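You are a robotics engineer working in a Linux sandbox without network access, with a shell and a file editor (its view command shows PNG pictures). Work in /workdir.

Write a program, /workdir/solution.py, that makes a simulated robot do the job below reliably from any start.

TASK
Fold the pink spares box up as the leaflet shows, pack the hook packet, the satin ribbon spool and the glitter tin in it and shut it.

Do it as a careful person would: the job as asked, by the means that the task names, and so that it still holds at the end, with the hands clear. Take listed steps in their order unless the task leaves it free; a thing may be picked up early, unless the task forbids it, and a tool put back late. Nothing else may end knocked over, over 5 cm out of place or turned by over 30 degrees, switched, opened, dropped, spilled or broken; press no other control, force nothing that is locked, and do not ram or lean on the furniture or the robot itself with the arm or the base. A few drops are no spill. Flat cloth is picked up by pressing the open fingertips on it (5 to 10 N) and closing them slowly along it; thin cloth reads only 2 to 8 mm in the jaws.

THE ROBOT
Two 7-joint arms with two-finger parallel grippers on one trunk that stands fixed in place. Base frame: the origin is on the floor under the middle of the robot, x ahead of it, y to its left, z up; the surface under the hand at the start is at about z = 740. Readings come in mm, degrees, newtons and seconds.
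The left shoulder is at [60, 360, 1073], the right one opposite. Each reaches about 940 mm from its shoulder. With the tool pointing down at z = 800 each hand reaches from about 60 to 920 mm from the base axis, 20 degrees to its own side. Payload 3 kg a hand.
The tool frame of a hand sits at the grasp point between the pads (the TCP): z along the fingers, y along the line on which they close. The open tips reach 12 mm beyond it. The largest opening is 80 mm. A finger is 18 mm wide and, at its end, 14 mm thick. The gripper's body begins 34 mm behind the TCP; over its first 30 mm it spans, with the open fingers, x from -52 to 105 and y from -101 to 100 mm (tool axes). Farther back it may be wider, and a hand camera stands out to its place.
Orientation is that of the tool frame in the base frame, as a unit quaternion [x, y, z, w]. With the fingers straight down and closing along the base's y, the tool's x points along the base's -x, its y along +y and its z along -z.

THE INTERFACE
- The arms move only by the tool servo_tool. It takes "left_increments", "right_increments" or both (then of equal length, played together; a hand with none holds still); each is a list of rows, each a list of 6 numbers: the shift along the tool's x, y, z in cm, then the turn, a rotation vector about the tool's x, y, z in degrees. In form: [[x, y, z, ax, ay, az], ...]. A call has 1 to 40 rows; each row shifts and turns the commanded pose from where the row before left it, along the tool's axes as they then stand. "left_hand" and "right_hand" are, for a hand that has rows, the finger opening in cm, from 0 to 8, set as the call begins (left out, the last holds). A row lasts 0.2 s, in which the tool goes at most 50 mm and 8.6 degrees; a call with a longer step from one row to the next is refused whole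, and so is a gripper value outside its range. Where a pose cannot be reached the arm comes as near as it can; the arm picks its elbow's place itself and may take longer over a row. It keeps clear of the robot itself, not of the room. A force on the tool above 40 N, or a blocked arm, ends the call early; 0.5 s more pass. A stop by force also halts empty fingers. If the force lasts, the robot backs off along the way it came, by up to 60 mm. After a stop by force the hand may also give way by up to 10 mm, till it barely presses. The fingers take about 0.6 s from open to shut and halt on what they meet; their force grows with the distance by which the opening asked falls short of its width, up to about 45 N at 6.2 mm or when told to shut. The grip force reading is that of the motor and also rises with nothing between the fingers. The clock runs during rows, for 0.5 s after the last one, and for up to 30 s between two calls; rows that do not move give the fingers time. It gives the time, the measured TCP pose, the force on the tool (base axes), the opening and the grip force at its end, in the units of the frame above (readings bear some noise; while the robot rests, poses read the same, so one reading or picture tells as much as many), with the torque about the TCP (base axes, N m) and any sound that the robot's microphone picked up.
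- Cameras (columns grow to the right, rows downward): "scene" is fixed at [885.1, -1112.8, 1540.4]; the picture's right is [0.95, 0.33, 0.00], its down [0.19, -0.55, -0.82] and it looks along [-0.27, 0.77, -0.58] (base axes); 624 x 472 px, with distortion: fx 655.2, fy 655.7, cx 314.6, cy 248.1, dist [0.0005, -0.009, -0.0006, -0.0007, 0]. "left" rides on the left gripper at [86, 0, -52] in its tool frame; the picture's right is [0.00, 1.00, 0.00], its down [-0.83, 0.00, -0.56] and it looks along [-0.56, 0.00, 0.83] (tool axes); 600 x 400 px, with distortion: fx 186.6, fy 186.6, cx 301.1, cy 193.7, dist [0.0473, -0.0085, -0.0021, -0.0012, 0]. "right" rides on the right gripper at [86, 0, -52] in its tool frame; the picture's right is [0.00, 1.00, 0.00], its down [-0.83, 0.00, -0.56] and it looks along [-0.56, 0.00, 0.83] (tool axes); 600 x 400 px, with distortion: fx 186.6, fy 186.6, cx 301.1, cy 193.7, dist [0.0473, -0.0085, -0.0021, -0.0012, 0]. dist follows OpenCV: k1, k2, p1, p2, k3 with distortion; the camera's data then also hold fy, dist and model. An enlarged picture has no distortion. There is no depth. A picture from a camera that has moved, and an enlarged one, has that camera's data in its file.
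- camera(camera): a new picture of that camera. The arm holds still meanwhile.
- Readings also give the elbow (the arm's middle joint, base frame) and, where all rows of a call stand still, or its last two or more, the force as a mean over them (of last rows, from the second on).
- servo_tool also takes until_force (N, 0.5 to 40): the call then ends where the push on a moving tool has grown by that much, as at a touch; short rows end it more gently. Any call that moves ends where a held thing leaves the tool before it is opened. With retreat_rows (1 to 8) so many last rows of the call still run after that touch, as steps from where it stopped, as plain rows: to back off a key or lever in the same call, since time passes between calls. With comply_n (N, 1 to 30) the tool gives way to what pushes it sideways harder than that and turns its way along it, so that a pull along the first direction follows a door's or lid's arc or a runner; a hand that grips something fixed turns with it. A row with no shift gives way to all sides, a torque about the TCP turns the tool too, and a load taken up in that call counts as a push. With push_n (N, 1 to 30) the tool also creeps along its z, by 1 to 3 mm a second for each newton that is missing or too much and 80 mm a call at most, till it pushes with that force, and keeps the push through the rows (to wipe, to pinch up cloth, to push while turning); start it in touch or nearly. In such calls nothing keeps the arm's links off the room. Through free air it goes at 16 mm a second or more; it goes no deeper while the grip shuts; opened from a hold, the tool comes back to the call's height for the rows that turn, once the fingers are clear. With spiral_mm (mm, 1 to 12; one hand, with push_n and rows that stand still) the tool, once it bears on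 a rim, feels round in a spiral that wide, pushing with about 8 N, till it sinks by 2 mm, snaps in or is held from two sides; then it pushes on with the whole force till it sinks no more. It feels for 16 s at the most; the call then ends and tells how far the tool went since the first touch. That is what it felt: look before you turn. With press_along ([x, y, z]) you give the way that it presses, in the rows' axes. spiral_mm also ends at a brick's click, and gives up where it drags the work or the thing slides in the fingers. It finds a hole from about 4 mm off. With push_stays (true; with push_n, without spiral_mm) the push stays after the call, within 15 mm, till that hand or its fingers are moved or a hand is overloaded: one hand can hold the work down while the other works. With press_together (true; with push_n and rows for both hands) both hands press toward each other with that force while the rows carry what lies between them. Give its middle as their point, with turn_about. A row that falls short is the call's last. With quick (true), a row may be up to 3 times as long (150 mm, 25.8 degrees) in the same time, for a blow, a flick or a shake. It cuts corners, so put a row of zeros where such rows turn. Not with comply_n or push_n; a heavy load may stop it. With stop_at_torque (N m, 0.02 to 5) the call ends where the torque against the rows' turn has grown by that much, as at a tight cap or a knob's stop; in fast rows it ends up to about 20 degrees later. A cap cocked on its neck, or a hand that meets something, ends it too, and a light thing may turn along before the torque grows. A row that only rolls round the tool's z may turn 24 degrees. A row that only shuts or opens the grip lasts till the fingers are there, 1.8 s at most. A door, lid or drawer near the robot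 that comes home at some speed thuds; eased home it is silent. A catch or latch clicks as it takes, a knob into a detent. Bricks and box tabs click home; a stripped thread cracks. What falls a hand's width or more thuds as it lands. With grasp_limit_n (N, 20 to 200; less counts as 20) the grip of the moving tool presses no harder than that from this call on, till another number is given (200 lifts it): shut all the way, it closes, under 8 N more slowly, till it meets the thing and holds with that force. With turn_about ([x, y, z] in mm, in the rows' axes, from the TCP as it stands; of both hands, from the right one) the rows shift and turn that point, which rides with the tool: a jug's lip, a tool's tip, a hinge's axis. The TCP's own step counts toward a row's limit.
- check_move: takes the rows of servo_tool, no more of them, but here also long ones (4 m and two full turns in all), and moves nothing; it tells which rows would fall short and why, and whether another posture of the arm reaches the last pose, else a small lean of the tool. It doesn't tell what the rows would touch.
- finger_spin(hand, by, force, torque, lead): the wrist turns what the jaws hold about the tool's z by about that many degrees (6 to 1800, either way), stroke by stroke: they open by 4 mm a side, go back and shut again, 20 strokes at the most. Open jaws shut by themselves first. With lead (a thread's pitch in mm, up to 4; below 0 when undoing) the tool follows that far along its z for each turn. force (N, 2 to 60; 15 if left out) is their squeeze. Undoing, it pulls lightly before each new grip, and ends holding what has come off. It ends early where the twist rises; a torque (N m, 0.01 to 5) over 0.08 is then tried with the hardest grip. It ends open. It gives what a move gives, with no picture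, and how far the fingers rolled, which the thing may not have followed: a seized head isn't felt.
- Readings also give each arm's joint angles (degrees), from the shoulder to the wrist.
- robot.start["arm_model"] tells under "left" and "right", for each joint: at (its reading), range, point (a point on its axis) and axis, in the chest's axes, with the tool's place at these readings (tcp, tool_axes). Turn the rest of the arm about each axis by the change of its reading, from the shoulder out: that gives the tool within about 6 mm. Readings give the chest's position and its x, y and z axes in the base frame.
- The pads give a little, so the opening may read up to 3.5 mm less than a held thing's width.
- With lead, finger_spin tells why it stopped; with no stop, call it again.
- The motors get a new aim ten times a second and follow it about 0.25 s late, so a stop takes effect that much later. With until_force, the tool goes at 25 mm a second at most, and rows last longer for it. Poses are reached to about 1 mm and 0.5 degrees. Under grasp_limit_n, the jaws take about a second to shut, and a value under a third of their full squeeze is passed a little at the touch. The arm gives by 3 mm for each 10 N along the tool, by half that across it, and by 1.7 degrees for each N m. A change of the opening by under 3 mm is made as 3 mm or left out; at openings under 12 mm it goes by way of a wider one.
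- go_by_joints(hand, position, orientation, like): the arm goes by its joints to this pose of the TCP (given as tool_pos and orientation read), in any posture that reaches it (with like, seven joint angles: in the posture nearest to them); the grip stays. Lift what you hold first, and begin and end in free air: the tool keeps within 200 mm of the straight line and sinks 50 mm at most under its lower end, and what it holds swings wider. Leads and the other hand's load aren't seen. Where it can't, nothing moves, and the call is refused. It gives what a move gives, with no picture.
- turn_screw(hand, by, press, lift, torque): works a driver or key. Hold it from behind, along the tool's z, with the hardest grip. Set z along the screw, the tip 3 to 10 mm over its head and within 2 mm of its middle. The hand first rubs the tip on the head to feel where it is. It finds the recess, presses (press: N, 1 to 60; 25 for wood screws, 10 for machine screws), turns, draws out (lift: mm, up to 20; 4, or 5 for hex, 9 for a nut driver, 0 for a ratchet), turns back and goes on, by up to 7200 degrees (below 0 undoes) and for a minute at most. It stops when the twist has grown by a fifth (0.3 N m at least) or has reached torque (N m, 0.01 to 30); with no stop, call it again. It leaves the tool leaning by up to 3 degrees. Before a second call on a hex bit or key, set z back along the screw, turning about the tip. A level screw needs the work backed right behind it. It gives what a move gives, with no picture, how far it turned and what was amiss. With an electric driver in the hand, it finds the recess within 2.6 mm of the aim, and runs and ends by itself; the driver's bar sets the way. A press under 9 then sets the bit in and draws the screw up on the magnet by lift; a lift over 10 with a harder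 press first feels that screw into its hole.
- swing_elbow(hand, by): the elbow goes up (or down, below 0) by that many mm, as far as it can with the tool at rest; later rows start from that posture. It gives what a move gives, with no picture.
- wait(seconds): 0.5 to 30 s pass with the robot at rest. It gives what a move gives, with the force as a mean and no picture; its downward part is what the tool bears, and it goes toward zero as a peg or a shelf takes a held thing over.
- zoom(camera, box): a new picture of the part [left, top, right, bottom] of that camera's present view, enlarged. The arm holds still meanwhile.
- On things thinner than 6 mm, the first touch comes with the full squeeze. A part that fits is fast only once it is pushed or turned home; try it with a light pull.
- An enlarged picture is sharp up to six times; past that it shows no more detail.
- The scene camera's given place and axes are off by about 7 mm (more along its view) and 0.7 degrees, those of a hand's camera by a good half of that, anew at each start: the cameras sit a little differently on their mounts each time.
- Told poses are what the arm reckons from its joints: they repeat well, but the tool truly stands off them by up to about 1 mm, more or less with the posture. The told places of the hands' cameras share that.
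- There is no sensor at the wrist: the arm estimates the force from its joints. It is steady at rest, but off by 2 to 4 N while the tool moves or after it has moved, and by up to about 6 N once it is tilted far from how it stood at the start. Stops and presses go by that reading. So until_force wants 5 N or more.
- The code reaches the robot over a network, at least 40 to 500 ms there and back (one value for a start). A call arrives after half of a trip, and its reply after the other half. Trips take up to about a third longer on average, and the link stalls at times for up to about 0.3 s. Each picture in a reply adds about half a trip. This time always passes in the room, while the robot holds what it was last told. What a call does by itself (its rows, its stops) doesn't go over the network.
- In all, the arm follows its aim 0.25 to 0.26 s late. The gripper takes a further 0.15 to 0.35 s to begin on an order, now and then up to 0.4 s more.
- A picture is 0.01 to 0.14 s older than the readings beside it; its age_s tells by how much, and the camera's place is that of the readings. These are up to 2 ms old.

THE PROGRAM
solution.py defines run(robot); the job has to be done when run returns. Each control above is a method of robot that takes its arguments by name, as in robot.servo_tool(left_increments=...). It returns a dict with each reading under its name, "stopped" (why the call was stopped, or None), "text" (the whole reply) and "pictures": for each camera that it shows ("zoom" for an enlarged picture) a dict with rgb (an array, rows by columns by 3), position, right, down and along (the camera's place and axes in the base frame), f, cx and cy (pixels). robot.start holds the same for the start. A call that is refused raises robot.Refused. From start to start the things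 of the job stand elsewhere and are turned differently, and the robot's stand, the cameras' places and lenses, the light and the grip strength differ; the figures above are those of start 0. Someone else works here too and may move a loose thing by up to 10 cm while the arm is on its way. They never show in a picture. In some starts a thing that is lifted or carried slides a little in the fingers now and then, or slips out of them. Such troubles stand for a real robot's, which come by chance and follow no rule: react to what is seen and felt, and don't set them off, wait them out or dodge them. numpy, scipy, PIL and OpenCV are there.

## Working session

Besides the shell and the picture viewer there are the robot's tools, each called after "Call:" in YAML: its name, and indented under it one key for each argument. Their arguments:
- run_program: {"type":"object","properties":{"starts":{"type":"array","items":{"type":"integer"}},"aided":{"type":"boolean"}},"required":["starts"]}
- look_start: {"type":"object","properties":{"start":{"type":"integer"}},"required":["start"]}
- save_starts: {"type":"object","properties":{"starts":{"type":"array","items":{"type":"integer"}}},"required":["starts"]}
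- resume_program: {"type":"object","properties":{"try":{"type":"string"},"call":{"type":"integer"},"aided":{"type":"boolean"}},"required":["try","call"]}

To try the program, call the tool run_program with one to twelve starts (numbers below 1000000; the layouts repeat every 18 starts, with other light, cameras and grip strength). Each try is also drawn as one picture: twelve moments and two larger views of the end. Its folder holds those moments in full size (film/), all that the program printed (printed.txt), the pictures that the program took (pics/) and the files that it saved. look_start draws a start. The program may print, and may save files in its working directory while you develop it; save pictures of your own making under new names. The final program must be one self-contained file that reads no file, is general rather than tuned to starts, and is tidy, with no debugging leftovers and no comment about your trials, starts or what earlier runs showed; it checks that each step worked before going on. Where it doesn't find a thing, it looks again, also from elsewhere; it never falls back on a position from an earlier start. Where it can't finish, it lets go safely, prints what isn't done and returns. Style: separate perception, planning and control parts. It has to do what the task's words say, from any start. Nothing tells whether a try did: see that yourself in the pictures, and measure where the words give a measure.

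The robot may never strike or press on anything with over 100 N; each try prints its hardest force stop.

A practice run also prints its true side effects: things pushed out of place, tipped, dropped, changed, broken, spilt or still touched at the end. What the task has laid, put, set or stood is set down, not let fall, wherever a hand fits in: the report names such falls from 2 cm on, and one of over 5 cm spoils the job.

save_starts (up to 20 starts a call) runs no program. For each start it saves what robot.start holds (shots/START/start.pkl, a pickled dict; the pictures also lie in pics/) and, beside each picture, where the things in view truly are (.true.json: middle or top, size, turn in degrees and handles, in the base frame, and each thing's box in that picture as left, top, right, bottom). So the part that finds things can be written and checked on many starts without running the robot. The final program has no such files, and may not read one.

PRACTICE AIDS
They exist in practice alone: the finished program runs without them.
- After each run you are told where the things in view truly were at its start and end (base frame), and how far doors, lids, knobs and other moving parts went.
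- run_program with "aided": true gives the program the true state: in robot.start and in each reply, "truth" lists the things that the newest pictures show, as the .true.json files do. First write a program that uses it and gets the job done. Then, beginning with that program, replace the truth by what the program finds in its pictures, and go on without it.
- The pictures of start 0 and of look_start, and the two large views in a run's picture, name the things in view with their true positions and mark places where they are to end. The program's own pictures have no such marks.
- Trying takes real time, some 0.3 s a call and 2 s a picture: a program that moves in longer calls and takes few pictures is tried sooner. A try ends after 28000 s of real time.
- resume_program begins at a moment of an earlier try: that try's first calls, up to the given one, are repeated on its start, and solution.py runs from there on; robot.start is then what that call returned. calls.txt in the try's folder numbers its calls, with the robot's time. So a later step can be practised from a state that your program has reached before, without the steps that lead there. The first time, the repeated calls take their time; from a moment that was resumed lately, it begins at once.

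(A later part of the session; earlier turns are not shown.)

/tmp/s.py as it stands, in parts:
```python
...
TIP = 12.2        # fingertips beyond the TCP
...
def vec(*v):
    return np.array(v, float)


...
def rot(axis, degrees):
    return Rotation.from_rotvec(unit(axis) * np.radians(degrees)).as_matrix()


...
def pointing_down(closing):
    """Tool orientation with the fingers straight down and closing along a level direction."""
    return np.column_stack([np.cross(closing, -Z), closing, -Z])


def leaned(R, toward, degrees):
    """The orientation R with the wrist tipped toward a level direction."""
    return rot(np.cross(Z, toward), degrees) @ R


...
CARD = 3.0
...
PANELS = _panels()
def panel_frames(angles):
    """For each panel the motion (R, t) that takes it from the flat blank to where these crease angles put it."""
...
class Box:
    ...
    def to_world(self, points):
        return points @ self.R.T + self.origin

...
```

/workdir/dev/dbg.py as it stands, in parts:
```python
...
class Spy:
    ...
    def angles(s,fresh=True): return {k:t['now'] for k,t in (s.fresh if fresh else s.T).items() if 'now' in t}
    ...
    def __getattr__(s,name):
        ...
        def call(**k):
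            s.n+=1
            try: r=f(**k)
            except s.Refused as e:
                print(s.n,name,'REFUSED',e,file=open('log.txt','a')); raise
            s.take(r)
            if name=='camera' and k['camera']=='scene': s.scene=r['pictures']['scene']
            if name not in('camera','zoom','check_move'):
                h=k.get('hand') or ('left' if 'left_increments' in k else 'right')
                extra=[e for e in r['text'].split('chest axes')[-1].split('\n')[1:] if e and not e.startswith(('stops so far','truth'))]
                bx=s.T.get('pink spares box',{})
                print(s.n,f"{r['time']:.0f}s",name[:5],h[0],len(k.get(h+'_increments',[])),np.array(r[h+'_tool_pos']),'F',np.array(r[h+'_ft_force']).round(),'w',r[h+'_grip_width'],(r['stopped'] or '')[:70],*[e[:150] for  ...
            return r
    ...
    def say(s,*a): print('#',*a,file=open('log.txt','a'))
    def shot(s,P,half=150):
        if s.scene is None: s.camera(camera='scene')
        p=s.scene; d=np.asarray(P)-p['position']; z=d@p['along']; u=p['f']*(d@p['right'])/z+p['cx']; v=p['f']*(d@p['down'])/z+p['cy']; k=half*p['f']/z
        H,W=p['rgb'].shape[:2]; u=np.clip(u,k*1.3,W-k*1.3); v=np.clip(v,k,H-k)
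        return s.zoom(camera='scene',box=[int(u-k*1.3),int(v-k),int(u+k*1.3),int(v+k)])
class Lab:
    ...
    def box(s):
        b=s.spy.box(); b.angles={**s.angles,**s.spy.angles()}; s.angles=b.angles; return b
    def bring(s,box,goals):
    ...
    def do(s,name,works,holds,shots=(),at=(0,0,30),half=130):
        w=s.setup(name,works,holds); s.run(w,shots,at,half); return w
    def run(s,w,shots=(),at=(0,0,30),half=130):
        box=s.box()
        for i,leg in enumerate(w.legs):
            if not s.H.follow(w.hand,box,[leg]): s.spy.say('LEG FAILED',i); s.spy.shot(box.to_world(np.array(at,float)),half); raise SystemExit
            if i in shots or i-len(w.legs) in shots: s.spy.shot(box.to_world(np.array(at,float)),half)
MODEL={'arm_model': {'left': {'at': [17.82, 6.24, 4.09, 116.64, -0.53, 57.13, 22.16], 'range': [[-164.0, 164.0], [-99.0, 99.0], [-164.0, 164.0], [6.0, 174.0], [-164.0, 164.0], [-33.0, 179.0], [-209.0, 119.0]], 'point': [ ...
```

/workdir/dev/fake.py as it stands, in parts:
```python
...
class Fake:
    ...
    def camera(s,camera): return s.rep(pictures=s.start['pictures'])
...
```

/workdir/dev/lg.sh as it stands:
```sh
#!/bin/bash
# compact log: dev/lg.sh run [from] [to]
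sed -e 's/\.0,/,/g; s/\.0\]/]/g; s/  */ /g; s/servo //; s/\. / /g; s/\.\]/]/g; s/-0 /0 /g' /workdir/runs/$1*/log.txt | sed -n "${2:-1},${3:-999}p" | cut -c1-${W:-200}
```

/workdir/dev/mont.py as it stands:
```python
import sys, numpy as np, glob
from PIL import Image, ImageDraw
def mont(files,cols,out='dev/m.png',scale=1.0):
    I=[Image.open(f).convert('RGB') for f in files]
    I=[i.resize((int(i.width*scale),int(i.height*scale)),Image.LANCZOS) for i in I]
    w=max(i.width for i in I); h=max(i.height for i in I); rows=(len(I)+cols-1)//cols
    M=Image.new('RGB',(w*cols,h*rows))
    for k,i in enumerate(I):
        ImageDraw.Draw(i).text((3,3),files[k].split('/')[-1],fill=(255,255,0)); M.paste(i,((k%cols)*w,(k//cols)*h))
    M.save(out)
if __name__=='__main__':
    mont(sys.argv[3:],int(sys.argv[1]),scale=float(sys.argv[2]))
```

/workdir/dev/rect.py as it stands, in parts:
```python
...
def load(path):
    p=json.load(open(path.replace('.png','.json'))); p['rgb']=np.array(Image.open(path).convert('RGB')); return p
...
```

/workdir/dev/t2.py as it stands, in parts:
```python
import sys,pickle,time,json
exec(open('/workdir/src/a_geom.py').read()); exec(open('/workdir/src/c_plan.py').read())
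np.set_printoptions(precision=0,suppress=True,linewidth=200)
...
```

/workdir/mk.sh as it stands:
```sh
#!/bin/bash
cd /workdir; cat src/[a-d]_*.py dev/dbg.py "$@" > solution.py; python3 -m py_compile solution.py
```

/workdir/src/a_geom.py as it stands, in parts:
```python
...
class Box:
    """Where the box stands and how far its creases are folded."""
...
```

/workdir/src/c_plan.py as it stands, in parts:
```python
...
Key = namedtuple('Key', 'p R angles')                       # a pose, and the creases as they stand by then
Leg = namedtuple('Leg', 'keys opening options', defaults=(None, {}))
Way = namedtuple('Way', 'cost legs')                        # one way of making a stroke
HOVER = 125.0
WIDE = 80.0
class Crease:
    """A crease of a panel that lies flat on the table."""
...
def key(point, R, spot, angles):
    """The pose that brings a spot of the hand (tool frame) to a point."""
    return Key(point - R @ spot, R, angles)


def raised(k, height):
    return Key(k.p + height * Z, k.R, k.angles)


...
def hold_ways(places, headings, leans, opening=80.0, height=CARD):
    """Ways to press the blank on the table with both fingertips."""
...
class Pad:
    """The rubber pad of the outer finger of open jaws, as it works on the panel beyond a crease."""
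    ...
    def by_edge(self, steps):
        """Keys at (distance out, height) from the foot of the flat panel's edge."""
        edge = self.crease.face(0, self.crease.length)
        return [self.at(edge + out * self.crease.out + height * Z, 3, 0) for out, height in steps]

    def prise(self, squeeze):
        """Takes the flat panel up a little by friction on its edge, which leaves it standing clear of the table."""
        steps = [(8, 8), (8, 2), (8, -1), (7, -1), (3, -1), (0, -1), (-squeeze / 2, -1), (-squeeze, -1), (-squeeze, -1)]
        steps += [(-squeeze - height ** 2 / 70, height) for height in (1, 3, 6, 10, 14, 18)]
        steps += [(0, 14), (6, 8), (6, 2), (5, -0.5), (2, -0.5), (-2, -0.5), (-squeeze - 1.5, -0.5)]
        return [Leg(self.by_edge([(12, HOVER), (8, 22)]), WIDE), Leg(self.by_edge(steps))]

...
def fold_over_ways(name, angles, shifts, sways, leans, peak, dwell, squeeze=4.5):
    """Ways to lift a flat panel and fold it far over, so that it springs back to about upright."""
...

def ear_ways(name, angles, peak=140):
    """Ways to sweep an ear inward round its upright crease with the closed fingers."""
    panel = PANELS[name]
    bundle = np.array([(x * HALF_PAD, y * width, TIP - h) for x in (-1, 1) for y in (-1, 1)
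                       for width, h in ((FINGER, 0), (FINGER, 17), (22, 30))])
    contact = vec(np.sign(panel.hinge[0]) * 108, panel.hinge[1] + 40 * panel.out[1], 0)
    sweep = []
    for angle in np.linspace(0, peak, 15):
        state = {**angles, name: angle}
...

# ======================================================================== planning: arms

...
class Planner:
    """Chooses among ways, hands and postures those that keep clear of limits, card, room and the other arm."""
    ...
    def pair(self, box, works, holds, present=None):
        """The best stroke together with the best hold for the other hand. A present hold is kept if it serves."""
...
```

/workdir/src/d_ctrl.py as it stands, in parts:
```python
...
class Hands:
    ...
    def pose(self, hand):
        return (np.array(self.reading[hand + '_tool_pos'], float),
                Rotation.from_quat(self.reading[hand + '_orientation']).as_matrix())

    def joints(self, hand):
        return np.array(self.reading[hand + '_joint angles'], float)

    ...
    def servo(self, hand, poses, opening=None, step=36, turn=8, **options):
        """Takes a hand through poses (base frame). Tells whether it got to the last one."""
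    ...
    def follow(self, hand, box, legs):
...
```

View /workdir/dev/m.png

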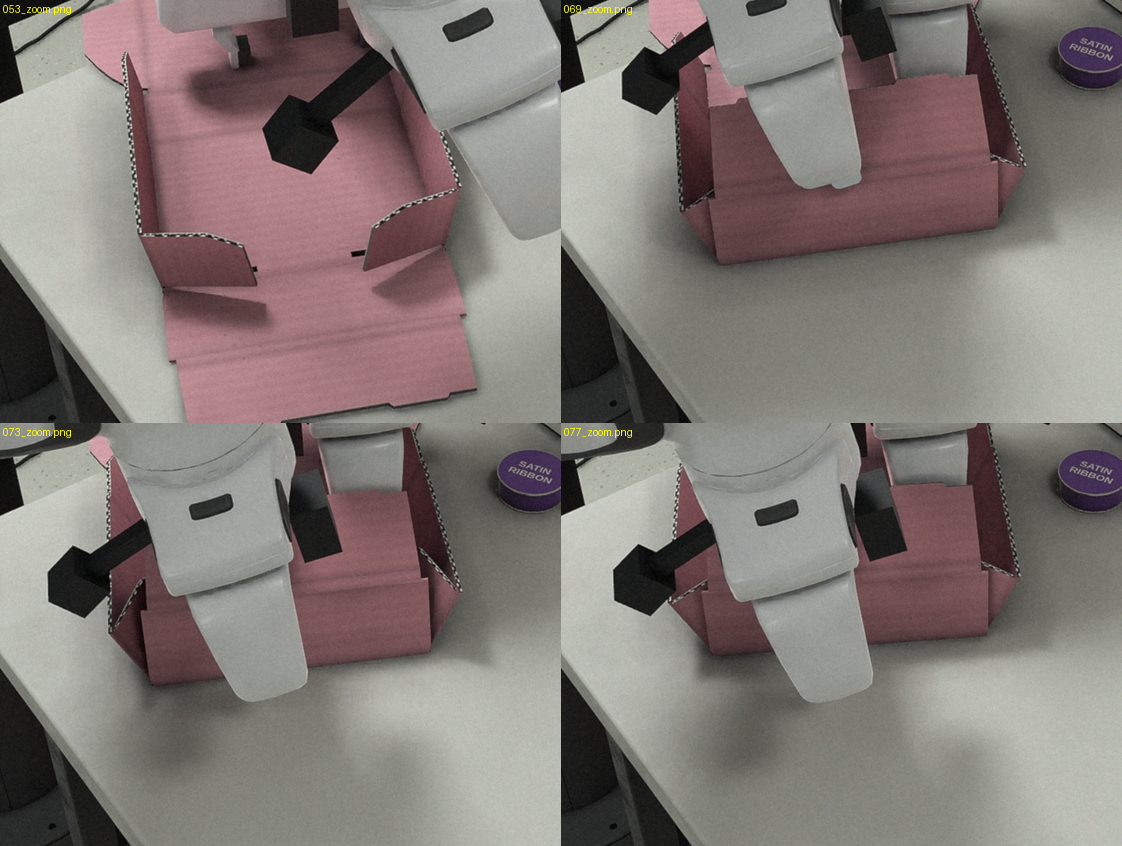

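```bash
cd /workdir; cp src/c_plan.py dev/c_plan_v2.py; python3 - <<'E'
s=open('src/c_plan.py').read()
a=s.index('def ear_ways'); b=s.index('# ======================================================================== planning: arms')
new='''def steer_legs(name, spot, reach, flip, states, back, dwell):
    """Grips a standing panel at a spot, the fingers along reach (both as on the flat blank), and steers it."""
    held = np.column_stack([np.cross(flip * Z, reach), flip * Z, reach])

    def at(state, short=0.0):
        R, t = panel_frames(state)[name]
        return Key(R @ (spot - short * reach) + t, R @ held, state)

    start, end = at(states[0]), at(back[-1])
    return [Leg([raised(at(states[0], 35), 60), at(states[0], 35), start], 34), Leg([start], 0, {'grasp_limit_n': 20}),
            Leg([at(s) for s in states[1:]], None, {'dwell': dwell}), Leg([at(s) for s in back]), Leg([end], 30),
            Leg([at(back[-1], 35), raised(at(back[-1], 35), 60)])]


def ear_ways(name, angles, peak=142):
    """Ways to turn an ear inward round its upright crease."""
    panel = PANELS[name]
    sign = np.sign(panel.hinge[0])
    spot = vec(sign * 127, panel.hinge[1] + 42 * panel.out[1], CARD / 2)
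    states = [{**angles, name: a} for a in np.linspace(angles.get(name, 0), peak, 19)]
    back = [{**angles, name: a} for a in np.linspace(peak, 0.6 * peak, 8)[1:]]
    return [Way(abs(sway) / 10, steer_legs(name, spot, rot(Z, sway) @ (-sign * X), flip, states, back, 4))
            for flip in (1, -1) for sway in (0, 12, -12)]


def rolled(angles, front, top, inner):
    return {**angles, 'front': front, 'top': top, 'inner': inner}


def crease_top_ways(angles, squeeze=4.5):
    """Ways to fold the inner wall over while the front wall still lies flat, so that the top crease gives easily later."""
    steps = [(0.3, 0.3, 0.3), (1, 1, 1), (2, 2, 2), (3, 3, 3), (4, 5, 4), (6, 7, 6), (7, 11, 8), (8, 16, 9), (8, 24, 9), (7, 32, 9),
             (6, 42, 8), (5, 52, 7), (4, 62, 6), (3, 72, 6), (2, 82, 6), (1, 92, 6), (0, 102, 6), (0, 112, 6), (0, 122, 6),
             (0, 132, 6), (0, 140, 6)]
    ways = []
    for flip, shift, sway in itertools.product((1, -1), (0,), (0, 10, -10)):
        pad = Pad(Crease('inner', shift), flip, sway, lambda state: rolled(angles, *(state or (0, 0, 0))))

        def at(state):
            slope = sum(state)
            R, t = panel_frames(rolled(angles, *state))['inner']
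            tilt, depth = np.interp(slope, (30, 80), (3, 12)), np.interp(slope, (8, 60, 100), (0, 2, 11))
            if slope < 90 - tilt:
                point = R @ vec(shift, -172, 0) + t - depth * Z
            else:
                point = R @ vec(shift, -172 + depth, 0) + t
            return pad.at(point + np.interp(slope, (5, 25, 55, 90), (squeeze, squeeze + 2, squeeze + 2, 3)) * Y, tilt, state)

        meet = pad.by_edge([(8, 8), (8, 2), (8, -1), (7, -1), (3, -1), (0, -1), (-squeeze / 2, -1), (-squeeze, -1), (-squeeze, -1)])
        back = [at((0, top, 2)) for top in (125, 110, 95, 80, 66)]
        legs = [pad.prise(squeeze)[0], Leg(meet + [at(s) for s in steps], None, {'dwell': 5}),
                Leg(back + [raised(back[-1], 45), raised(back[-1], HOVER - 30)])]
        ways.append(Way(abs(sway) / 10 + abs(shift) / 40, legs))
    return ways


def lift_front_ways(angles):
    """Ways to raise the front wall some way by the upright inner wall."""
    top, inner = angles['top'], angles.get('inner', 0)
    states = [rolled(angles, front, min(top, 112 - front - inner), inner) for front in np.linspace(angles.get('front', 0), 48, 13)]
    return [Way(abs(sway) / 10 + abs(x) / 60, steer_legs('inner', vec(x, -163, CARD / 2), rot(Z, sway) @ Y, flip, states, states[-2:6:-2], 3))
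            for flip in (1, -1) for x in (0, 25, -25, 50, -50) for sway in (0, 12, -12)]


def roll_front_ways(angles):
    """Ways to stand the front wall up, roll the inner wall over the ears and squeeze its tabs home."""
    top = angles['top']
    ways = []
    for flip, x, sway in itertools.product((1, -1), (0, 25, -25, 48, -48), (0, 12, -12)):
        upright = leaned(pointing_down(-flip * Y), X, sway)

        def at(y, z, tilt, opening, state):
            """The tip of the trailing pad at (y, z)."""
            R = leaned(upright, -Y, tilt)
            return key(vec(x, y, z), R, vec(0, flip * opening / 2, TIP), rolled(angles, *state))

        def behind(front, gap=0.0):
            depth = np.interp(front, (25, 60), (8, 10))
            apex = vec(-66.5, 1.5) + 51.5 * vec(-np.cos(np.radians(front)), np.sin(np.radians(front)))
            tip = apex + depth * vec(np.cos(np.radians(max(front, 62))), -np.sin(np.radians(max(front, 62))))
            return at(tip[0] - gap, tip[1], 28, WIDE, (front, top, 0))

        first = angles['front']
        rise = [behind(front) for front in np.linspace(first, 88, 12)]
        start = behind(first, 14)
        back = [behind(75), behind(62), behind(50, 4), at(-125, 60, 28, WIDE, (53, top, 0)), at(-150, 85, 28, WIDE, (53, top, 0))]
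        over = [at(-150, 48, 28, 44, (53, top, 0)), at(-125, 44, 28, 44, (58, top + 4, 0)), at(-105, 43, 28, 44, (68, top + 10, 0)),
                at(-88, 43, 28, 44, (76, top + 10, 0)), at(-75, 43, 28, 44, (84, top + 10, 0)), at(-69, 42, 26, 44, (88, 90, 0))]
        down = [at(-69, 38, 22, 44, (88, 98, 0)), at(-69, 33, 18, 44, (88, 105, 4)), at(-69, 28, 14, 44, (88, 105, 12)),
                at(-69, 23, 11, 44, (88, 105, 20)), at(-69, 18, 8, 44, (88, 105, 28))]
        pinch = [(32, at(-69, 17, 6, 32, (90, 100, 45))), (20, at(-68.5, 16, 3, 20, (90, 95, 65))), (0, at(-68, 16, 0, 10, (90, 90, 90)))]
        shut = pinch[-1][1]
        legs = [Leg([raised(start, 90), raised(start, 20), start], WIDE), Leg(rise, None, {'dwell': 4}), Leg(back), Leg(over, 44), Leg(down)]
        legs += [Leg([k] * 3, opening, {'grasp_limit_n': 200}) for opening, k in pinch]
        legs += [Leg([shut] * 4), Leg([shut], 34), Leg([raised(shut, 45), raised(shut, HOVER - 20)])]
        ways.append(Way(abs(sway) / 10 + abs(x) / 60, legs))
    return ways


'''
open('src/c_plan.py','w').write(s[:a]+new+s[b:])
E
cat dev/t2.py; cat dev/fake.py
```

```text
import sys,pickle,time,json
exec(open('/workdir/src/a_geom.py').read()); exec(open('/workdir/src/c_plan.py').read())
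np.set_printoptions(precision=0,suppress=True,linewidth=200)
def desc(c):
    ks=[k for l in c.legs for k in l.keys]; k=ks[-8 if len(ks)>8 else -1]
    return f"{c.hand[0]} c{c.cost:.1f} p{ks[1].p[:2]} x{np.degrees(np.arctan2(ks[1].R[1,0],ks[1].R[0,0])):.0f} ln{(-k.R[:2,2]*57)}"
def jobs():
    a={}
    for s,t in((1,'+'),(-1,'-')):
        yield 'side'+t,fold_over_ways('side'+t,a,(0,30,-30),(0,12,-12),(15,30),133,10),hold_ways([(-s*58,y) for y in(-20,0,20)],(90,270),(0,10,-10,20,-20)); a={**a,'side'+t:78}
    a={**a,'front':90,'top':90,'inner':90,'side+':90,'side-':90,'front ear+':90,'front ear-':90,'back ear+':72,'back ear-':72}
    for s,t in((1,'+'),(-1,'-')):
        yield 'wing'+t,fold_over_ways('wing'+t,a,(s*10,-s*10),(0,12,-12,22,-22),(12,),172,10),hold_ways([(x,y) for x in(-25,0,25) for y in(105,115)],(0,180),(0,8,-8)); a={**a,'wing'+t:90}
    yield 'flap',fold_over_ways('flap',a,(0,30,-30),(0,12,-12),(12,),172,10),hold_ways([(x,-63) for x in(-25,0,25)],(0,180),(0,20,-20),height=54.5)
if __name__=='__main__':
  J=list(jobs())
  for n in map(int,sys.argv[1:]):
    s=pickle.load(open(f'shots/{n}/start.pkl','rb')); T=[t for t in json.load(open(f'shots/{n}/pics/000_scene.true.json'))['things'] if t['name']=='pink spares box'][0]
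    box=Box(*T['centre'][:2],T['yaw']); P=Planner(s); print('start',n)
    for name,w,h in J:
        b2=box if name[0]=='s' else Box(*box.to_world(vec(0,-80,0))[:2],box.yaw)
        t=time.time(); c,a,b,g=P.pair(b2,w,h); print(f' {name:10s} {time.time()-t:.1f}s {c:5.1f} gap {g:.0f} |',desc(a),'|',desc(b))
"""kinematic stand-in for smoke tests: python3 dev/fake.py N"""
import sys,pickle,json,os,numpy as np
os.chdir('/tmp'); open('log.txt','w')
G={}; exec(compile(open('/workdir/solution.py').read(),'solution.py','exec'),G)
Rot=G['Rotation']
class Fake:
    class Refused(Exception): pass
    def __init__(s,n):
        s.start=pickle.load(open(f'/workdir/shots/{n}/start.pkl','rb')); s.start['truth']=json.load(open(f'/workdir/shots/{n}/pics/000_scene.true.json'))['things']
        s.A={h:G['Arm'](s.start,h) for h in('left','right')}; s.q={h:s.A[h].zero.copy() for h in s.A}; s.t=0; s.cmd={h:s.fk(h) for h in s.A}; s.w={h:80. for h in s.A}
    def fk(s,h): p,R,_,_=s.A[h].forward(s.q[h][None]); return p[0],R[0]
    def rep(s,**k):
        r={k:v for k,v in s.start.items() if k not in('pictures','arm_model')}; r.update(time=s.t,text='chest axes',**k)
        for h in s.A: p,R=s.fk(h); r.update({h+'_tool_pos':p.tolist(),h+'_orientation':Rot.from_matrix(R).as_quat().tolist(),h+'_joint angles':s.q[h].tolist(),h+'_grip_width':s.w[h]})
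        return r
    def servo_tool(s,**k):
        for h in s.A:
            rows=k.get(h+'_increments')
            if not rows: continue
            assert len(rows)<=40
            if h+'_hand' in k: s.w[h]=k[h+'_hand']*10
            for r in np.array(rows):
                assert np.linalg.norm(r[:3])<=5*(3 if k.get('quick') else 1) and np.linalg.norm(r[3:])<=8.6*(3 if k.get('quick') else 1),r
                p,R=s.cmd[h]; s.cmd[h]=(p+R@r[:3]*10,R@Rot.from_rotvec(r[3:],degrees=True).as_matrix())
                q,e=s.A[h].inverse(s.cmd[h][0][None],s.cmd[h][1][None],s.q[h][None],5); s.q[h]=q[0]; s.t+=.2
                if e[0]>2: print('out of reach',h,e,q); return s.rep(**{h+' hand out of reach':1})
        s.t+=.7; return s.rep()
    def go_by_joints(s,hand,position,orientation,like):
        s.t+=2+np.abs(np.array(like)-s.q[hand]).max()/50; s.q[hand]=np.array(like); s.cmd[hand]=s.fk(hand); return s.rep()
    def wait(s,seconds): s.t+=seconds; return s.rep()
    def camera(s,camera): return s.rep(pictures=s.start['pictures'])
    def zoom(s,camera,box): return s.rep(pictures={'zoom':s.start['pictures'][camera]})
G["FAKE"]=1; f=Fake(int(sys.argv[1])); G['run'](f); print('ok',round(f.t),'s'); print(''.join(l for l in open('log.txt') if l[0]=='#'))
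```

```bash
cd /workdir; cat > dev/t2.py <<'E'
import sys,pickle,time,json
exec(open('/workdir/src/a_geom.py').read()); exec(open('/workdir/src/c_plan.py').read())
np.set_printoptions(precision=0,suppress=True,linewidth=200)
def jobs():
    a={'side+':82,'side-':82}
    lid=hold_ways([(x,y) for x in(-25,0,25) for y in(160,)],(0,180),(0,15,-15))
    base=hold_ways([(x,104) for x in(-52,0,52)],(90,270),(0,10,-10))
    for t in '+-':
        yield 'fe'+t,ear_ways('front ear'+t,a),lid; a={**a,'front ear'+t:84}
    yield 'top',crease_top_ways(a),base; a={**a,'top':82,'inner':2}
    yield 'lift',lift_front_ways(a),base; a={**a,'front':25}
    yield 'roll',roll_front_ways(a),base
if __name__=='__main__':
  J=list(jobs())
  for n in map(int,sys.argv[1:]):
    s=pickle.load(open(f'shots/{n}/start.pkl','rb')); T=[t for t in json.load(open(f'shots/{n}/pics/000_scene.true.json'))['things'] if t['name']=='pink spares box'][0]
    box=Box(*T['centre'][:2],T['yaw']); P=Planner(s); o=f'{n:2d}'; t=time.time()
    for name,w,h in J:
        c,a,b,g=P.pair(box,w,h); o+=f' | {name} {c:.0f}({a.hand[0]}{a.cost:.0f} {b.cost:.0f} g{g:.0f})'
    print(o,f'{time.time()-t:.0f}s',flush=True)
E
(python3 dev/t2.py 0 1 2 3 4 5 6 7 8 > /tmp/a.txt &  python3 dev/t2.py 9 10 11 12 13 14 15 16 17 > /tmp/b.txt; wait); cat /tmp/a.txt /tmp/b.txt
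```

```text
 0 | fe+ 1(r0 1 g43) | fe- 0(r0 0 g68) | top 5(r1 0 g18) | lift 1(r0 0 g28) | roll 5(r5 0 g26) 2s
 1 | fe+ 1(l1 0 g29) | fe- 0(r0 0 g61) | top 5(r1 0 g18) | lift 1(r0 0 g28) | roll 4(r4 0 g35) 2s
 2 | fe+ 1(l0 1 g26) | fe- 0(l0 0 g27) | top 5(l1 0 g18) | lift 1(l0 1 g28) | roll 5(l4 1 g26) 2s
 3 | fe+ 1(r0 1 g37) | fe- 0(r0 0 g38) | top 4(r1 0 g20) | lift 0(r0 0 g29) | roll 2(r1 0 g28) 2s
 4 | fe+ 1(r0 1 g43) | fe- 0(r0 0 g68) | top 5(r1 0 g18) | lift 0(r0 0 g28) | roll 5(r4 0 g25) 2s
 5 | fe+ 1(l1 0 g29) | fe- 1(r0 1 g39) | top 5(l1 0 g18) | lift 1(r1 0 g38) | roll 7(l5 0 g21) 2s
 6 | fe+ 1(r0 1 g33) | fe- 0(r0 0 g40) | top 5(r1 0 g18) | lift 1(r1 0 g28) | roll 5(r5 0 g31) 2s
 7 | fe+ 2(l1 1 g38) | fe- 0(r0 0 g41) | top 5(r1 0 g18) | lift 1(r1 0 g28) | roll 305(r305 0 g27) 2s
 8 | fe+ 1(r0 1 g42) | fe- 0(r0 0 g46) | top 5(r1 0 g18) | lift 1(r1 0 g28) | roll 5(r5 0 g35) 2s
 9 | fe+ 1(r1 0 g30) | fe- 0(r0 0 g68) | top 5(r1 0 g18) | lift 1(r0 0 g25) | roll 5(r5 0 g26) 2s
10 | fe+ 1(l1 0 g28) | fe- 0(r0 0 g36) | top 5(r1 0 g18) | lift 1(r1 0 g28) | roll 5(r5 0 g34) 2s
11 | fe+ 1(r0 1 g35) | fe- 0(r0 0 g68) | top 4(r1 0 g20) | lift 1(r1 0 g30) | roll 2(r2 0 g34) 2s
12 | fe+ 0(r0 0 g26) | fe- 1(r1 0 g31) | top 4(r1 0 g20) | lift 2(r1 0 g36) | roll 5(r5 0 g40) 2s
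13 | fe+ 1(r0 1 g26) | fe- 0(r0 0 g40) | top 4(r1 0 g20) | lift 1(r1 0 g36) | roll 2(r1 0 g30) 2s
14 | fe+ 1(l0 1 g35) | fe- 1(l1 0 g36) | top 9(l1 0 g12) | lift 1(l1 0 g28) | roll 2(l2 0 g29) 2s
15 | fe+ 1(r0 1 g32) | fe- 0(r0 0 g40) | top 5(r1 0 g18) | lift 1(r1 0 g28) | roll 5(r5 0 g30) 2s
16 | fe+ 1(r0 1 g36) | fe- 0(r0 0 g68) | top 4(r1 0 g20) | lift 1(r1 0 g34) | roll 2(r2 0 g35) 2s
17 | fe+ 1(r0 1 g55) | fe- 0(r0 0 g68) | top 3(r1 0 g22) | lift 1(r1 0 g31) | roll 5(r4 0 g31) 2s
```

```bash
cd /workdir; cat > dev/x5.py <<'E'
def run(robot):
  try:
    L=Lab(robot); A=lambda: dict(L.box().angles)
    lid=hold_ways([(x,y) for x in(-25,0,25) for y in(160,)],(0,180),(0,15,-15))
    base=hold_ways([(x,104) for x in(-52,0,52)],(90,270),(0,10,-10))
    for s,t in((1,'+'),(-1,'-')):
        L.do('side'+t,fold_over_ways('side'+t,A(),(s*-30,0),(0,12,-12),(15,),144,6),lid)
    for t in '-+':
        L.do('front ear'+t,ear_ways('front ear'+t,A()),lid)
    L.spy.shot(L.box().to_world(vec(0,-50,30)),130)
    L.do('top',crease_top_ways(A()),base,shots=(1,),at=(0,-60,30))
    a=A()
    if 'FAKE' in globals(): a.update(top=82,front=25)
    L.do('lift',lift_front_ways(a),base,shots=(2,),at=(0,-60,30))
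    a=A()
    if 'FAKE' in globals(): a.update(top=82,front=25)
    L.do('roll',roll_front_ways(a),base,shots=(1,3,4,8,10),at=(0,-60,30))
  except SystemExit: pass
E
./mk.sh dev/x5.py; python3 dev/fake.py 1
```

```text
out of reach right [23.5] [[-68.1  99.   68.5 129.9  31.3   3.9 -59.2]]
ok 79 s
# side+ cost 2.1 gap 24 left 0.5 0.8 hold [-25.  154.5  17.1] [-0.  -1.   0.3]
# side- cost 0.8 gap 26 right 0.5 0.0 hold [ 25.  160.   15.2] [0. 1. 0.]
# front ear- cost 397.9 gap 156 right 400.8 -3.0 hold [ 25.  160.   15.2] [0. 1. 0.]
# LEG FAILED 0
```

```bash
cd /workdir; python3 - <<'E'
s=open('dev/dbg.py').read()
s=s.replace("b=s.spy.box(); b.angles={**s.angles,**s.spy.angles()};","b=s.spy.box(); b.angles={**s.angles,**({} if 'FAKE' in globals() else s.spy.angles())};")
s=s.replace("            if i in shots or i-len","            if 'FAKE' in globals(): s.angles={**s.angles,**(leg.keys[-1].angles or {})}\n            if i in shots or i-len")
open('dev/dbg.py','w').write(s)
s=open('dev/x5.py').read()
s=s.replace("    if 'FAKE' in globals(): a.update(top=82,front=25)\n","")
open('dev/x5.py','w').write(s)
E
./mk.sh dev/x5.py; python3 dev/fake.py 1
```

```text
ok 202 s
# side+ cost 2.1 gap 24 left 0.5 0.8 hold [-25.  154.5  17.1] [-0.  -1.   0.3]
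# side- cost 0.8 gap 26 right 0.5 0.0 hold [ 25.  160.   15.2] [0. 1. 0.]
# front ear- cost -3.0 gap 87 right 0.0 -3.0 hold [ 25.  160.   15.2] [0. 1. 0.]
# front ear+ cost 0.0 gap 50 left 0.0 0.0 hold [-25.  160.   15.2] [0. 1. 0.]
# top cost 4.7 gap 18 right 1.0 0.5 hold [ 45.3 104.   16.6] [ 1.  -0.  -0.2]
# lift cost -1.4 gap 37 right 1.1 -2.5 hold [ 45.3 104.   16.6] [ 1.  -0.  -0.2]
# roll cost 106.9 gap 28 right 109.3 -2.5 hold [ 45.3 104.   16.6] [ 1.  -0.  -0.2]
```

Call:
run_program:
  starts: [1]
  aided: true

```text
start 1: the program ran to its end; ended at 124 s after 44 calls; force stops 1, the hardest at 40 N; side effects: spares box lid is still touched; spares box right front ear is still touched; picture: runs/032_start1/film.png
truly, at the start (base frame, mm): pink spares box middle [542.0, 85.0, 741.0], turned 68.0 degrees; hook packet middle [822.0, 257.0, 749.0], turned 169.0 degrees; pink spares box inside top [540.0, 85.0, 743.0], turned 68.0 degrees; satin ribbon spool middle [524.0, 282.0, 749.0], turned 26.0 degrees; glitter tin middle [732.0, 210.0, 749.0], turned 6.0 degrees; box leaflet middle [590.0, 434.0, 873.0], turned 0.0 degrees; pink spares box left side middle [500.0, -20.0, 741.0], turned to -0.0 degrees (shut 90.0, open 0.0); pink spares box left front ear middle [586.0, -54.0, 741.0], turned to -0.0 degrees (shut 90.0, open 0.0); pink spares box left back ear middle [415.0, 15.0, 741.0], turned to 0.0 degrees (shut 90.0, open 0.0); pink spares box front wall middle [627.0, 50.0, 741.0], turned to -0.0 degrees (shut 90.0, open 0.0); pink spares box wall top middle [654.0, 39.0, 741.0], turned to -0.0 degrees (shut 90.0, open 0.0); pink spares box inner wall middle [680.0, 29.0, 741.0], turned to -0.0 degrees (shut 90.0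, open 0.0); pink spares box back wall middle [456.0, 119.0, 741.0], turned to -0.0 degrees (shut 90.0, open 0.0); pink spares box left lid wing middle [335.0, 59.0, 741.0], turned to 0.0 degrees (shut 90.0, open 0.0); pink spares box lid middle [375.0, 151.0, 741.0], turned to -0.0 degrees (shut 90.0, open 0.0); pink spares box right side middle [583.0, 189.0, 741.0], turned to -0.0 degrees (shut 90.0, open 0.0)
truly, at the end (base frame, mm): pink spares box middle [546.0, 88.0, 742.0], turned 68.0 degrees; hook packet middle [822.0, 257.0, 749.0], turned 169.0 degrees; pink spares box inside top [544.0, 88.0, 743.0], turned 68.0 degrees; satin ribbon spool middle [524.0, 282.0, 749.0], turned 26.0 degrees; glitter tin middle [732.0, 210.0, 749.0], turned 6.0 degrees; pink spares box right front ear middle [610.0, 138.0, 770.0], turned to 137.1 degrees (shut 90.0, open 0.0); pink spares box lid middle [379.0, 154.0, 741.0], turned to 0.1 degrees (shut 90.0, open 0.0); pink spares box right side middle [579.0, 172.0, 767.0], turned to 81.6 degrees (shut 90.0, open 0.0); pink spares box back wall middle [460.0, 122.0, 742.0], turned to 0.1 degrees (shut 90.0, open 0.0); pink spares box left lid wing middle [339.0, 61.0, 742.0], turned to 0.3 degrees (shut 90.0, open 0.0); pink spares box left back ear middle [426.0, 36.0, 766.0], turned to -1.2 degrees (shut 90.0, open 0.0); pink spares box front wall middle [631.0, 54.0, 742.0], turned to 0.2 degrees (shut 90.0, open 0.0); pink spares box lid flap middle [302.0, 184.0, 742.0], turned to 0.1 degrees (shut 90.0, open 0.0); pink spares box wall top middle [658.0, 43.0, 742.0], turned to -0.0 degrees (shut 90.0, open 0.0); pink spares box right lid wing middle [413.0, 249.0, 742.0], turned to 0.3 degrees (shut 90.0, open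 0.0); pink spares box right back ear middle [494.0, 206.0, 767.0], turned to -0.7 degrees (shut 90.0, open 0.0)
truly, parts that move: pink spares box left side turns from 90 (shut) to 0 (open) degrees: -0 at the start, -0 to 136 on the way, 79.7 at the end; pink spares box left front ear turns from 90 (shut) to 0 (open) degrees: -0 at the start, -2 to 142.1 on the way, 82.2 at the end; pink spares box left back ear turns from 90 (shut) to 0 (open) degrees: 0 at the start, -2 to 1.1 on the way, -1.2 at the end; pink spares box front wall turns from 90 (shut) to 0 (open) degrees: -0 at the start, -0.1 to 0.2 on the way, 0.2 at the end; pink spares box wall top turns from 90 (shut) to 0 (open) degrees: -0 at the start, -0 to -0 on the way, -0 at the end; pink spares box inner wall turns from 90 (shut) to 0 (open) degrees: -0 at the start, -0 to -0 on the way, -0 at the end; pink spares box back wall turns from 90 (shut) to 0 (open) degrees: -0 at the start, -0.7 to 0.1 on the way, 0.1 at the end; pink spares box left lid wing turns from 90 (shut) to 0 (open) degrees: 0 at the start, 0 to 0.4 on the way, 0.3 at the end
```

```bash
cd /workdir; dev/lg.sh 032 22 | cut -c1-170; ls runs/032*/pics/*zoom.png; python3 dev/mont.py 2 0.9 runs/032_start1/pics/*zoom.png
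```

```text
20 56s r 4 [499.4 -16.3 775.2] F [-1 0 1] w 80.1 | [541, 81, 742] 67.0 
21 61s r 22 [504.5 -6.7 753.9] F [-4 -9 8] w 80.1 | [543, 83, 742] 68.0 be-=1
22 66s r 23 [533.9 63.1 786.3] F [-1 -3 6] w 80.1 | [546, 90, 741] 69.0 side+=81 side-=135
23 73s wait r 0 [534 63.2 786.1] F [0 -3 5] w 80.1 | [546, 90, 741] 69.0 be-=-2 fe-=-2 side+=81 side-=136
24 76s r 9 [516.8 22.2 891.8] F [ 1 2 -0] w 80.1 | [546, 89, 742] 69.0 be-=-1 fe-=-1 side+=81 side-=79
# front ear- cost -3.0 gap 90 right 0.0 -3.0 hold [ 25 160 15.2] [0 1 0]
25 81s go_by r 0 [ 588 -139.5 982.9] F [0 1 0] w 80.1 | [546, 88, 742] 69.0 be-=-1 fe-=-1 side+=81 side-=79
26 82s r 5 [607.8 -43.9 875.9] F [0 0 1] w 80.1 | [546, 88, 742] 69.0 be-=-1 fe-=-1 side-=79
27 84s r 4 [610 -37.8 781.6] F [1 1 0] w 34.3 | [546, 88, 742] 69.0 fe-=-1 side-=79
28 86s r 1 [609.7 -38 781.8] F [0 0 0] w 2.6 | [546, 88, 742] 69.0 fe-=-1 side-=80
29 90s r 18 [549.5 13.3 786.7] F [ 2 0 0] w 2.6 | [546, 88, 742] 69.0 be-=-1 fe-=142 side-=80
30 95s wait r 0 [549.4 13.2 786.4] F [ 3 0 2] w 2.6 | [546, 88, 741] 69.0 be-=-1 fe-=142 side-=80
31 98s r 14 [589.2 14.7 789.2] F [-3 -2 -1] w 2.6 | [546, 88, 742] 69.0 fe-=85 side-=80
32 100s r 1 [589.5 15.3 789.5] F [0 -1 -0] w 29.6 | [546, 88, 742] 69.0 fe-=82 side-=80
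33 101s r 3 [587.6 8.8 883.5] F [0 0 0] w 29.6 | [546, 88, 742] 69.0 be-=-1 fe-=82 side-=80
# front ear+ cost 0.7 gap 31 left 0.7 0.0 hold [-25 160 15.2] [0 1 0]
34 103s l 5 [403.4 167.2 870.8] F [1 0 2] w 80.1 | [545, 87, 742] 69.0 be-=-1 fe-=82 side-=80
35 106s l 8 [ 493.7 299.6 1089.8] F [ 1 -1 0] w 80.1 | [545, 87, 742] 69.0 be-=-1 fe-=82 side+=81 side-=80
36 108s r 10 [388.4 122.1 880.2] F [0 0 2] w 29.6 | [545, 87, 742] 69.0 be-=-1 fe-=82 side+=81 side-=80
37 111s r 7 [388.4 121.9 755.8] F [ 0 0 0] w 79.8 | [545, 87, 742] 69.0 be-=-1 fe-=82 side+=81 side-=80
38 113s r 4 [388.9 122.9 754.8] F [ -6 -10 29] w 79.3 | [546, 88, 742] 69.0 be-=-1 fe-=82 side+=81 side-=80
39 115s go_by l 0 [580.5 92.2 979.9] F [0 2 2] w 80.1 | [546, 88, 742] 69.0 be-=-1 fe-=82 side+=81 side-=80
40 116s l 5 [679.3 142.6 876.2] F [ 0 0 0] w 80.1 | [546, 88, 742] 69.0 be-=-1 side+=81
41 118s l 4 [677.5 136.8 782.3] F [-1 1 2] w 33.8 | [546, 88, 742] 69.0 be-=-1 side+=81
42 119s l 1 [677.2 137.6 782.1] F [-1 1 3] w 2.6 | [546, 88, 742] 69.0 be-=-1 side+=81
43 124s l 18 [599.3 135.6 786.9] F [-1 0 0] w 2.6 stopped in row 18 (left hand): the arm was blocked (forearm on somethi | [546, 88, 742] 68.0 be-=-1 fe+=137 side+=82
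# LEG FAILED 2
runs/032_start1/pics/062_zoom.png
```

View /workdir/dev/m.png

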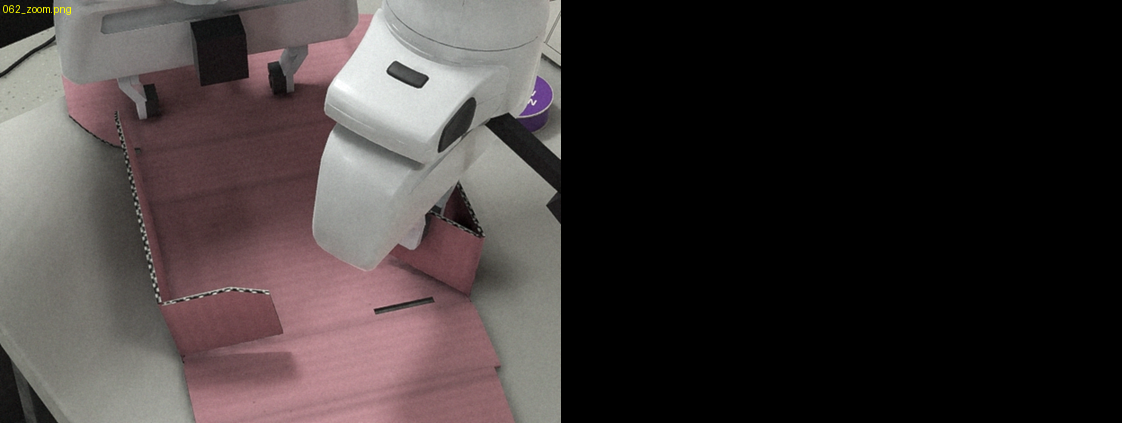

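```bash
cd /workdir; tail -5 runs/032*/calls.txt | cut -c1-900; ls runs/032*/ runs/032*/film; cat runs/032*/printed.txt | tail -5
```

```text
40 116.5 s servo_tool
41 118.0 s servo_tool
42 119.3 s servo_tool
43 123.7 s servo_tool
44 123.9 s zoom
runs/032_start1/:
calls.txt
film
film.png
log.txt
pics
printed.txt
solution.py

runs/032_start1/film:
00_0s.png
01_13s.png
02_19s.png
03_32s.png
04_46s.png
05_61s.png
06_66s.png
07_81s.png
08_95s.png
09_108s.png
10_115s.png
11_124s.png
```

View /workdir/runs/032_start1/film.png

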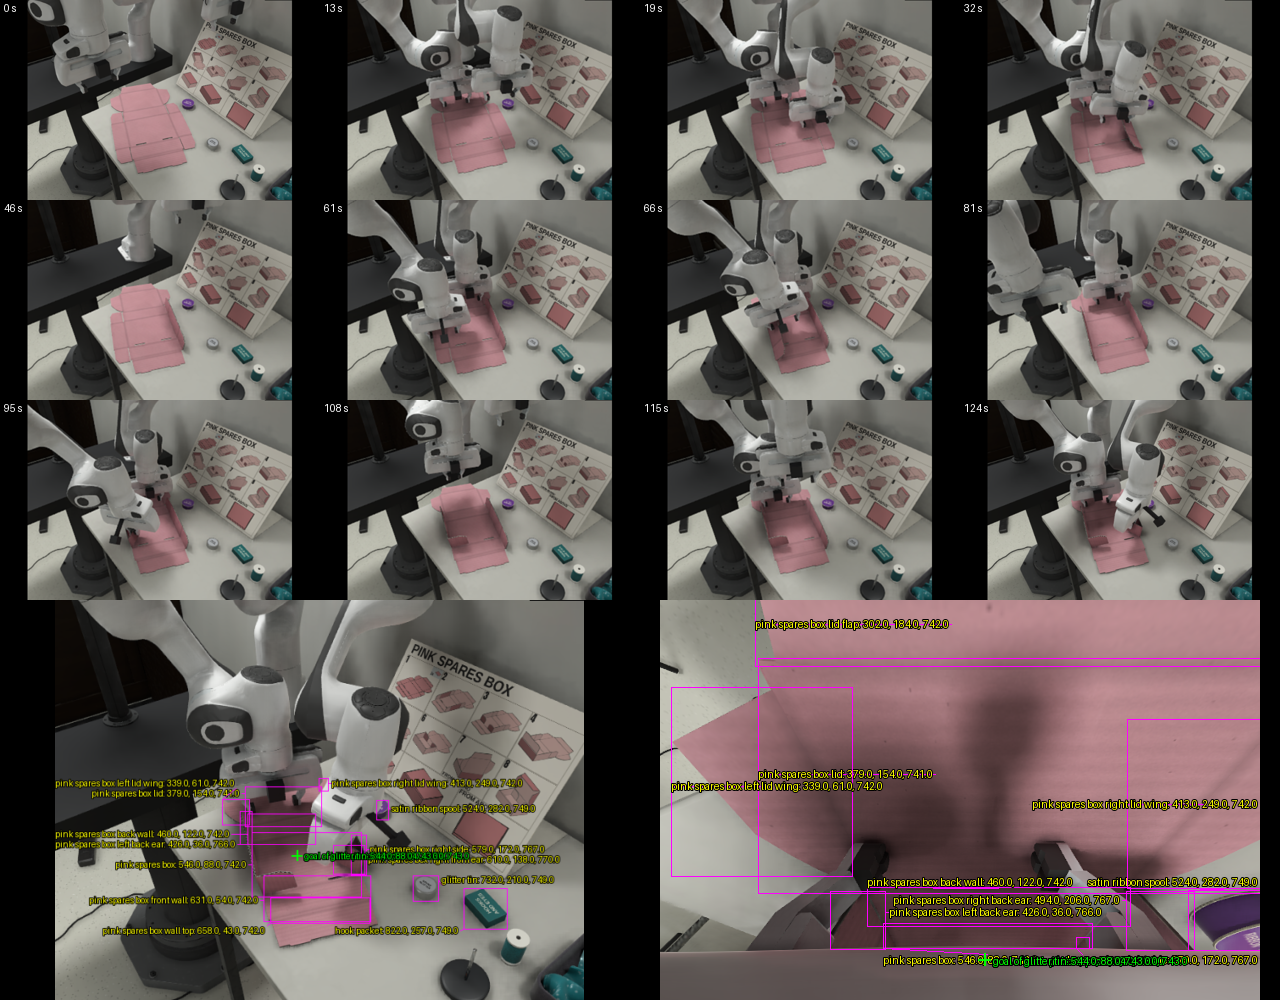

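```bash
cd /workdir; python3 - <<'E'
s=open('dev/dbg.py').read()
s=s.replace("(r['stopped'] or '')[:70],","(r['stopped'] or '')[:170],*([r['left_joint angles'],r['right_joint angles']] if r['stopped'] else []),")
open('dev/dbg.py','w').write(s)
E
cat > dev/x6.py <<'E'
def run(robot):
  try:
    L=Lab(robot); A=lambda: dict(L.box().angles); H=L.H
    L.spy.say(robot.start['stopped'],H.joints('left').tolist(),H.joints('right').tolist())
    L.spy.camera(camera='scene'); L.spy.shot(vec(480,130,1080),150)
    L.angles={'side+':81,'side-':80,'front ear-':82,'front ear+':137}
    box=L.box(); w=ear_ways('front ear+',{'side+':81,'side-':80})
    R=H.pose('left')[1]
    w=max(w,key=lambda w:np.trace((box.R@w.legs[3].keys[0].R).T@R))
    H.follow('left',box,w.legs[3:])
    p,R=H.aim['right']; H.servo('right',[(p+h*Z,R) for h in(8,20,125)])
    base=hold_ways([(x,104) for x in(-52,0,52)],(90,270),(0,10,-10))
    L.do('top',crease_top_ways(A()),base,shots=(1,),at=(0,-60,30))
    L.do('lift',lift_front_ways(A()),base,shots=(2,),at=(0,-60,30))
    L.do('roll',roll_front_ways(A()),base,shots=(1,3,4,8,10),at=(0,-60,30))
  except SystemExit: pass
E
./mk.sh dev/x6.py
```

```text
(no output)
```

Call:
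resume_program:
  try: "032_start1"
  call: 43
  aided: true

```text
start 1: the program ran to its end; ended at 179 s after 24 calls; force stops 1, the hardest at 40 N; side effects: spares box is still touched; spares box lid is still touched; picture: runs/033_start1/film.png
truly, at the start (base frame, mm): pink spares box middle [542.0, 85.0, 741.0], turned 68.0 degrees; hook packet middle [822.0, 257.0, 749.0], turned 169.0 degrees; pink spares box inside top [540.0, 85.0, 743.0], turned 68.0 degrees; satin ribbon spool middle [524.0, 282.0, 749.0], turned 26.0 degrees; glitter tin middle [732.0, 210.0, 749.0], turned 6.0 degrees; box leaflet middle [590.0, 434.0, 873.0], turned 0.0 degrees; pink spares box left side middle [500.0, -20.0, 741.0], turned to -0.0 degrees (shut 90.0, open 0.0); pink spares box left front ear middle [586.0, -54.0, 741.0], turned to -0.0 degrees (shut 90.0, open 0.0); pink spares box left back ear middle [415.0, 15.0, 741.0], turned to 0.0 degrees (shut 90.0, open 0.0); pink spares box front wall middle [627.0, 50.0, 741.0], turned to -0.0 degrees (shut 90.0, open 0.0); pink spares box wall top middle [654.0, 39.0, 741.0], turned to -0.0 degrees (shut 90.0, open 0.0); pink spares box inner wall middle [680.0, 29.0, 741.0], turned to -0.0 degrees (shut 90.0, open 0.0); pink spares box back wall middle [456.0, 119.0, 741.0], turned to -0.0 degrees (shut 90.0, open 0.0); pink spares box left lid wing middle [335.0, 59.0, 741.0], turned to 0.0 degrees (shut 90.0, open 0.0); pink spares box lid middle [375.0, 151.0, 741.0], turned to -0.0 degrees (shut 90.0, open 0.0); pink spares box right side middle [583.0, 189.0, 741.0], turned to -0.0 degrees (shut 90.0, open 0.0)
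truly, at the end (base frame, mm): pink spares box middle [547.0, 88.0, 741.0], turned 68.0 degrees; hook packet middle [822.0, 257.0, 749.0], turned 169.0 degrees; pink spares box inside top [545.0, 89.0, 743.0], turned 68.0 degrees; satin ribbon spool middle [524.0, 282.0, 749.0], turned 26.0 degrees; glitter tin middle [732.0, 210.0, 749.0], turned 6.0 degrees; pink spares box right back ear middle [495.0, 206.0, 767.0], turned to -0.7 degrees (shut 90.0, open 0.0); pink spares box back wall middle [461.0, 122.0, 741.0], turned to 0.0 degrees (shut 90.0, open 0.0); pink spares box lid middle [380.0, 155.0, 741.0], turned to 0.0 degrees (shut 90.0, open 0.0); pink spares box right lid wing middle [415.0, 249.0, 742.0], turned to 0.3 degrees (shut 90.0, open 0.0); pink spares box left front ear middle [586.0, 5.0, 772.0], turned to 82.1 degrees (shut 90.0, open 0.0); pink spares box right side middle [580.0, 172.0, 767.0], turned to 81.4 degrees (shut 90.0, open 0.0); pink spares box inner wall middle [685.0, 33.0, 751.0], turned to -0.6 degrees (shut 90.0, open 0.0); pink spares box wall top middle [659.0, 44.0, 743.0], turned to 16.1 degrees (shut 90.0, open 0.0); pink spares box left back ear middle [428.0, 37.0, 766.0], turned to -1.2 degrees (shut 90.0, open 0.0); pink spares box front wall middle [633.0, 54.0, 742.0], turned to 0.5 degrees (shut 90.0, open 0.0); pink spares box left side middle [513.0, 4.0, 767.0], turned to 79.6 degrees (shut 90.0, open 0.0)
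truly, parts that move: pink spares box left side turns from 90 (shut) to 0 (open) degrees: -0 at the start, -0 to 136 on the way, 79.6 at the end; pink spares box left front ear turns from 90 (shut) to 0 (open) degrees: -0 at the start, -2 to 142.1 on the way, 82.1 at the end; pink spares box left back ear turns from 90 (shut) to 0 (open) degrees: 0 at the start, -2 to 1.1 on the way, -1.2 at the end; pink spares box front wall turns from 90 (shut) to 0 (open) degrees: -0 at the start, -0.1 to 0.5 on the way, 0.5 at the end; pink spares box wall top turns from 90 (shut) to 0 (open) degrees: -0 at the start, -0 to 16.1 on the way, 16.1 at the end; pink spares box inner wall turns from 90 (shut) to 0 (open) degrees: -0 at the start, -0.6 to -0 on the way, -0.6 at the end; pink spares box back wall turns from 90 (shut) to 0 (open) degrees: -0 at the start, -0.7 to 0.1 on the way, 0 at the end; pink spares box left lid wing turns from 90 (shut) to 0 (open) degrees: 0 at the start, 0 to 0.4 on the way, 0.3 at the end
```

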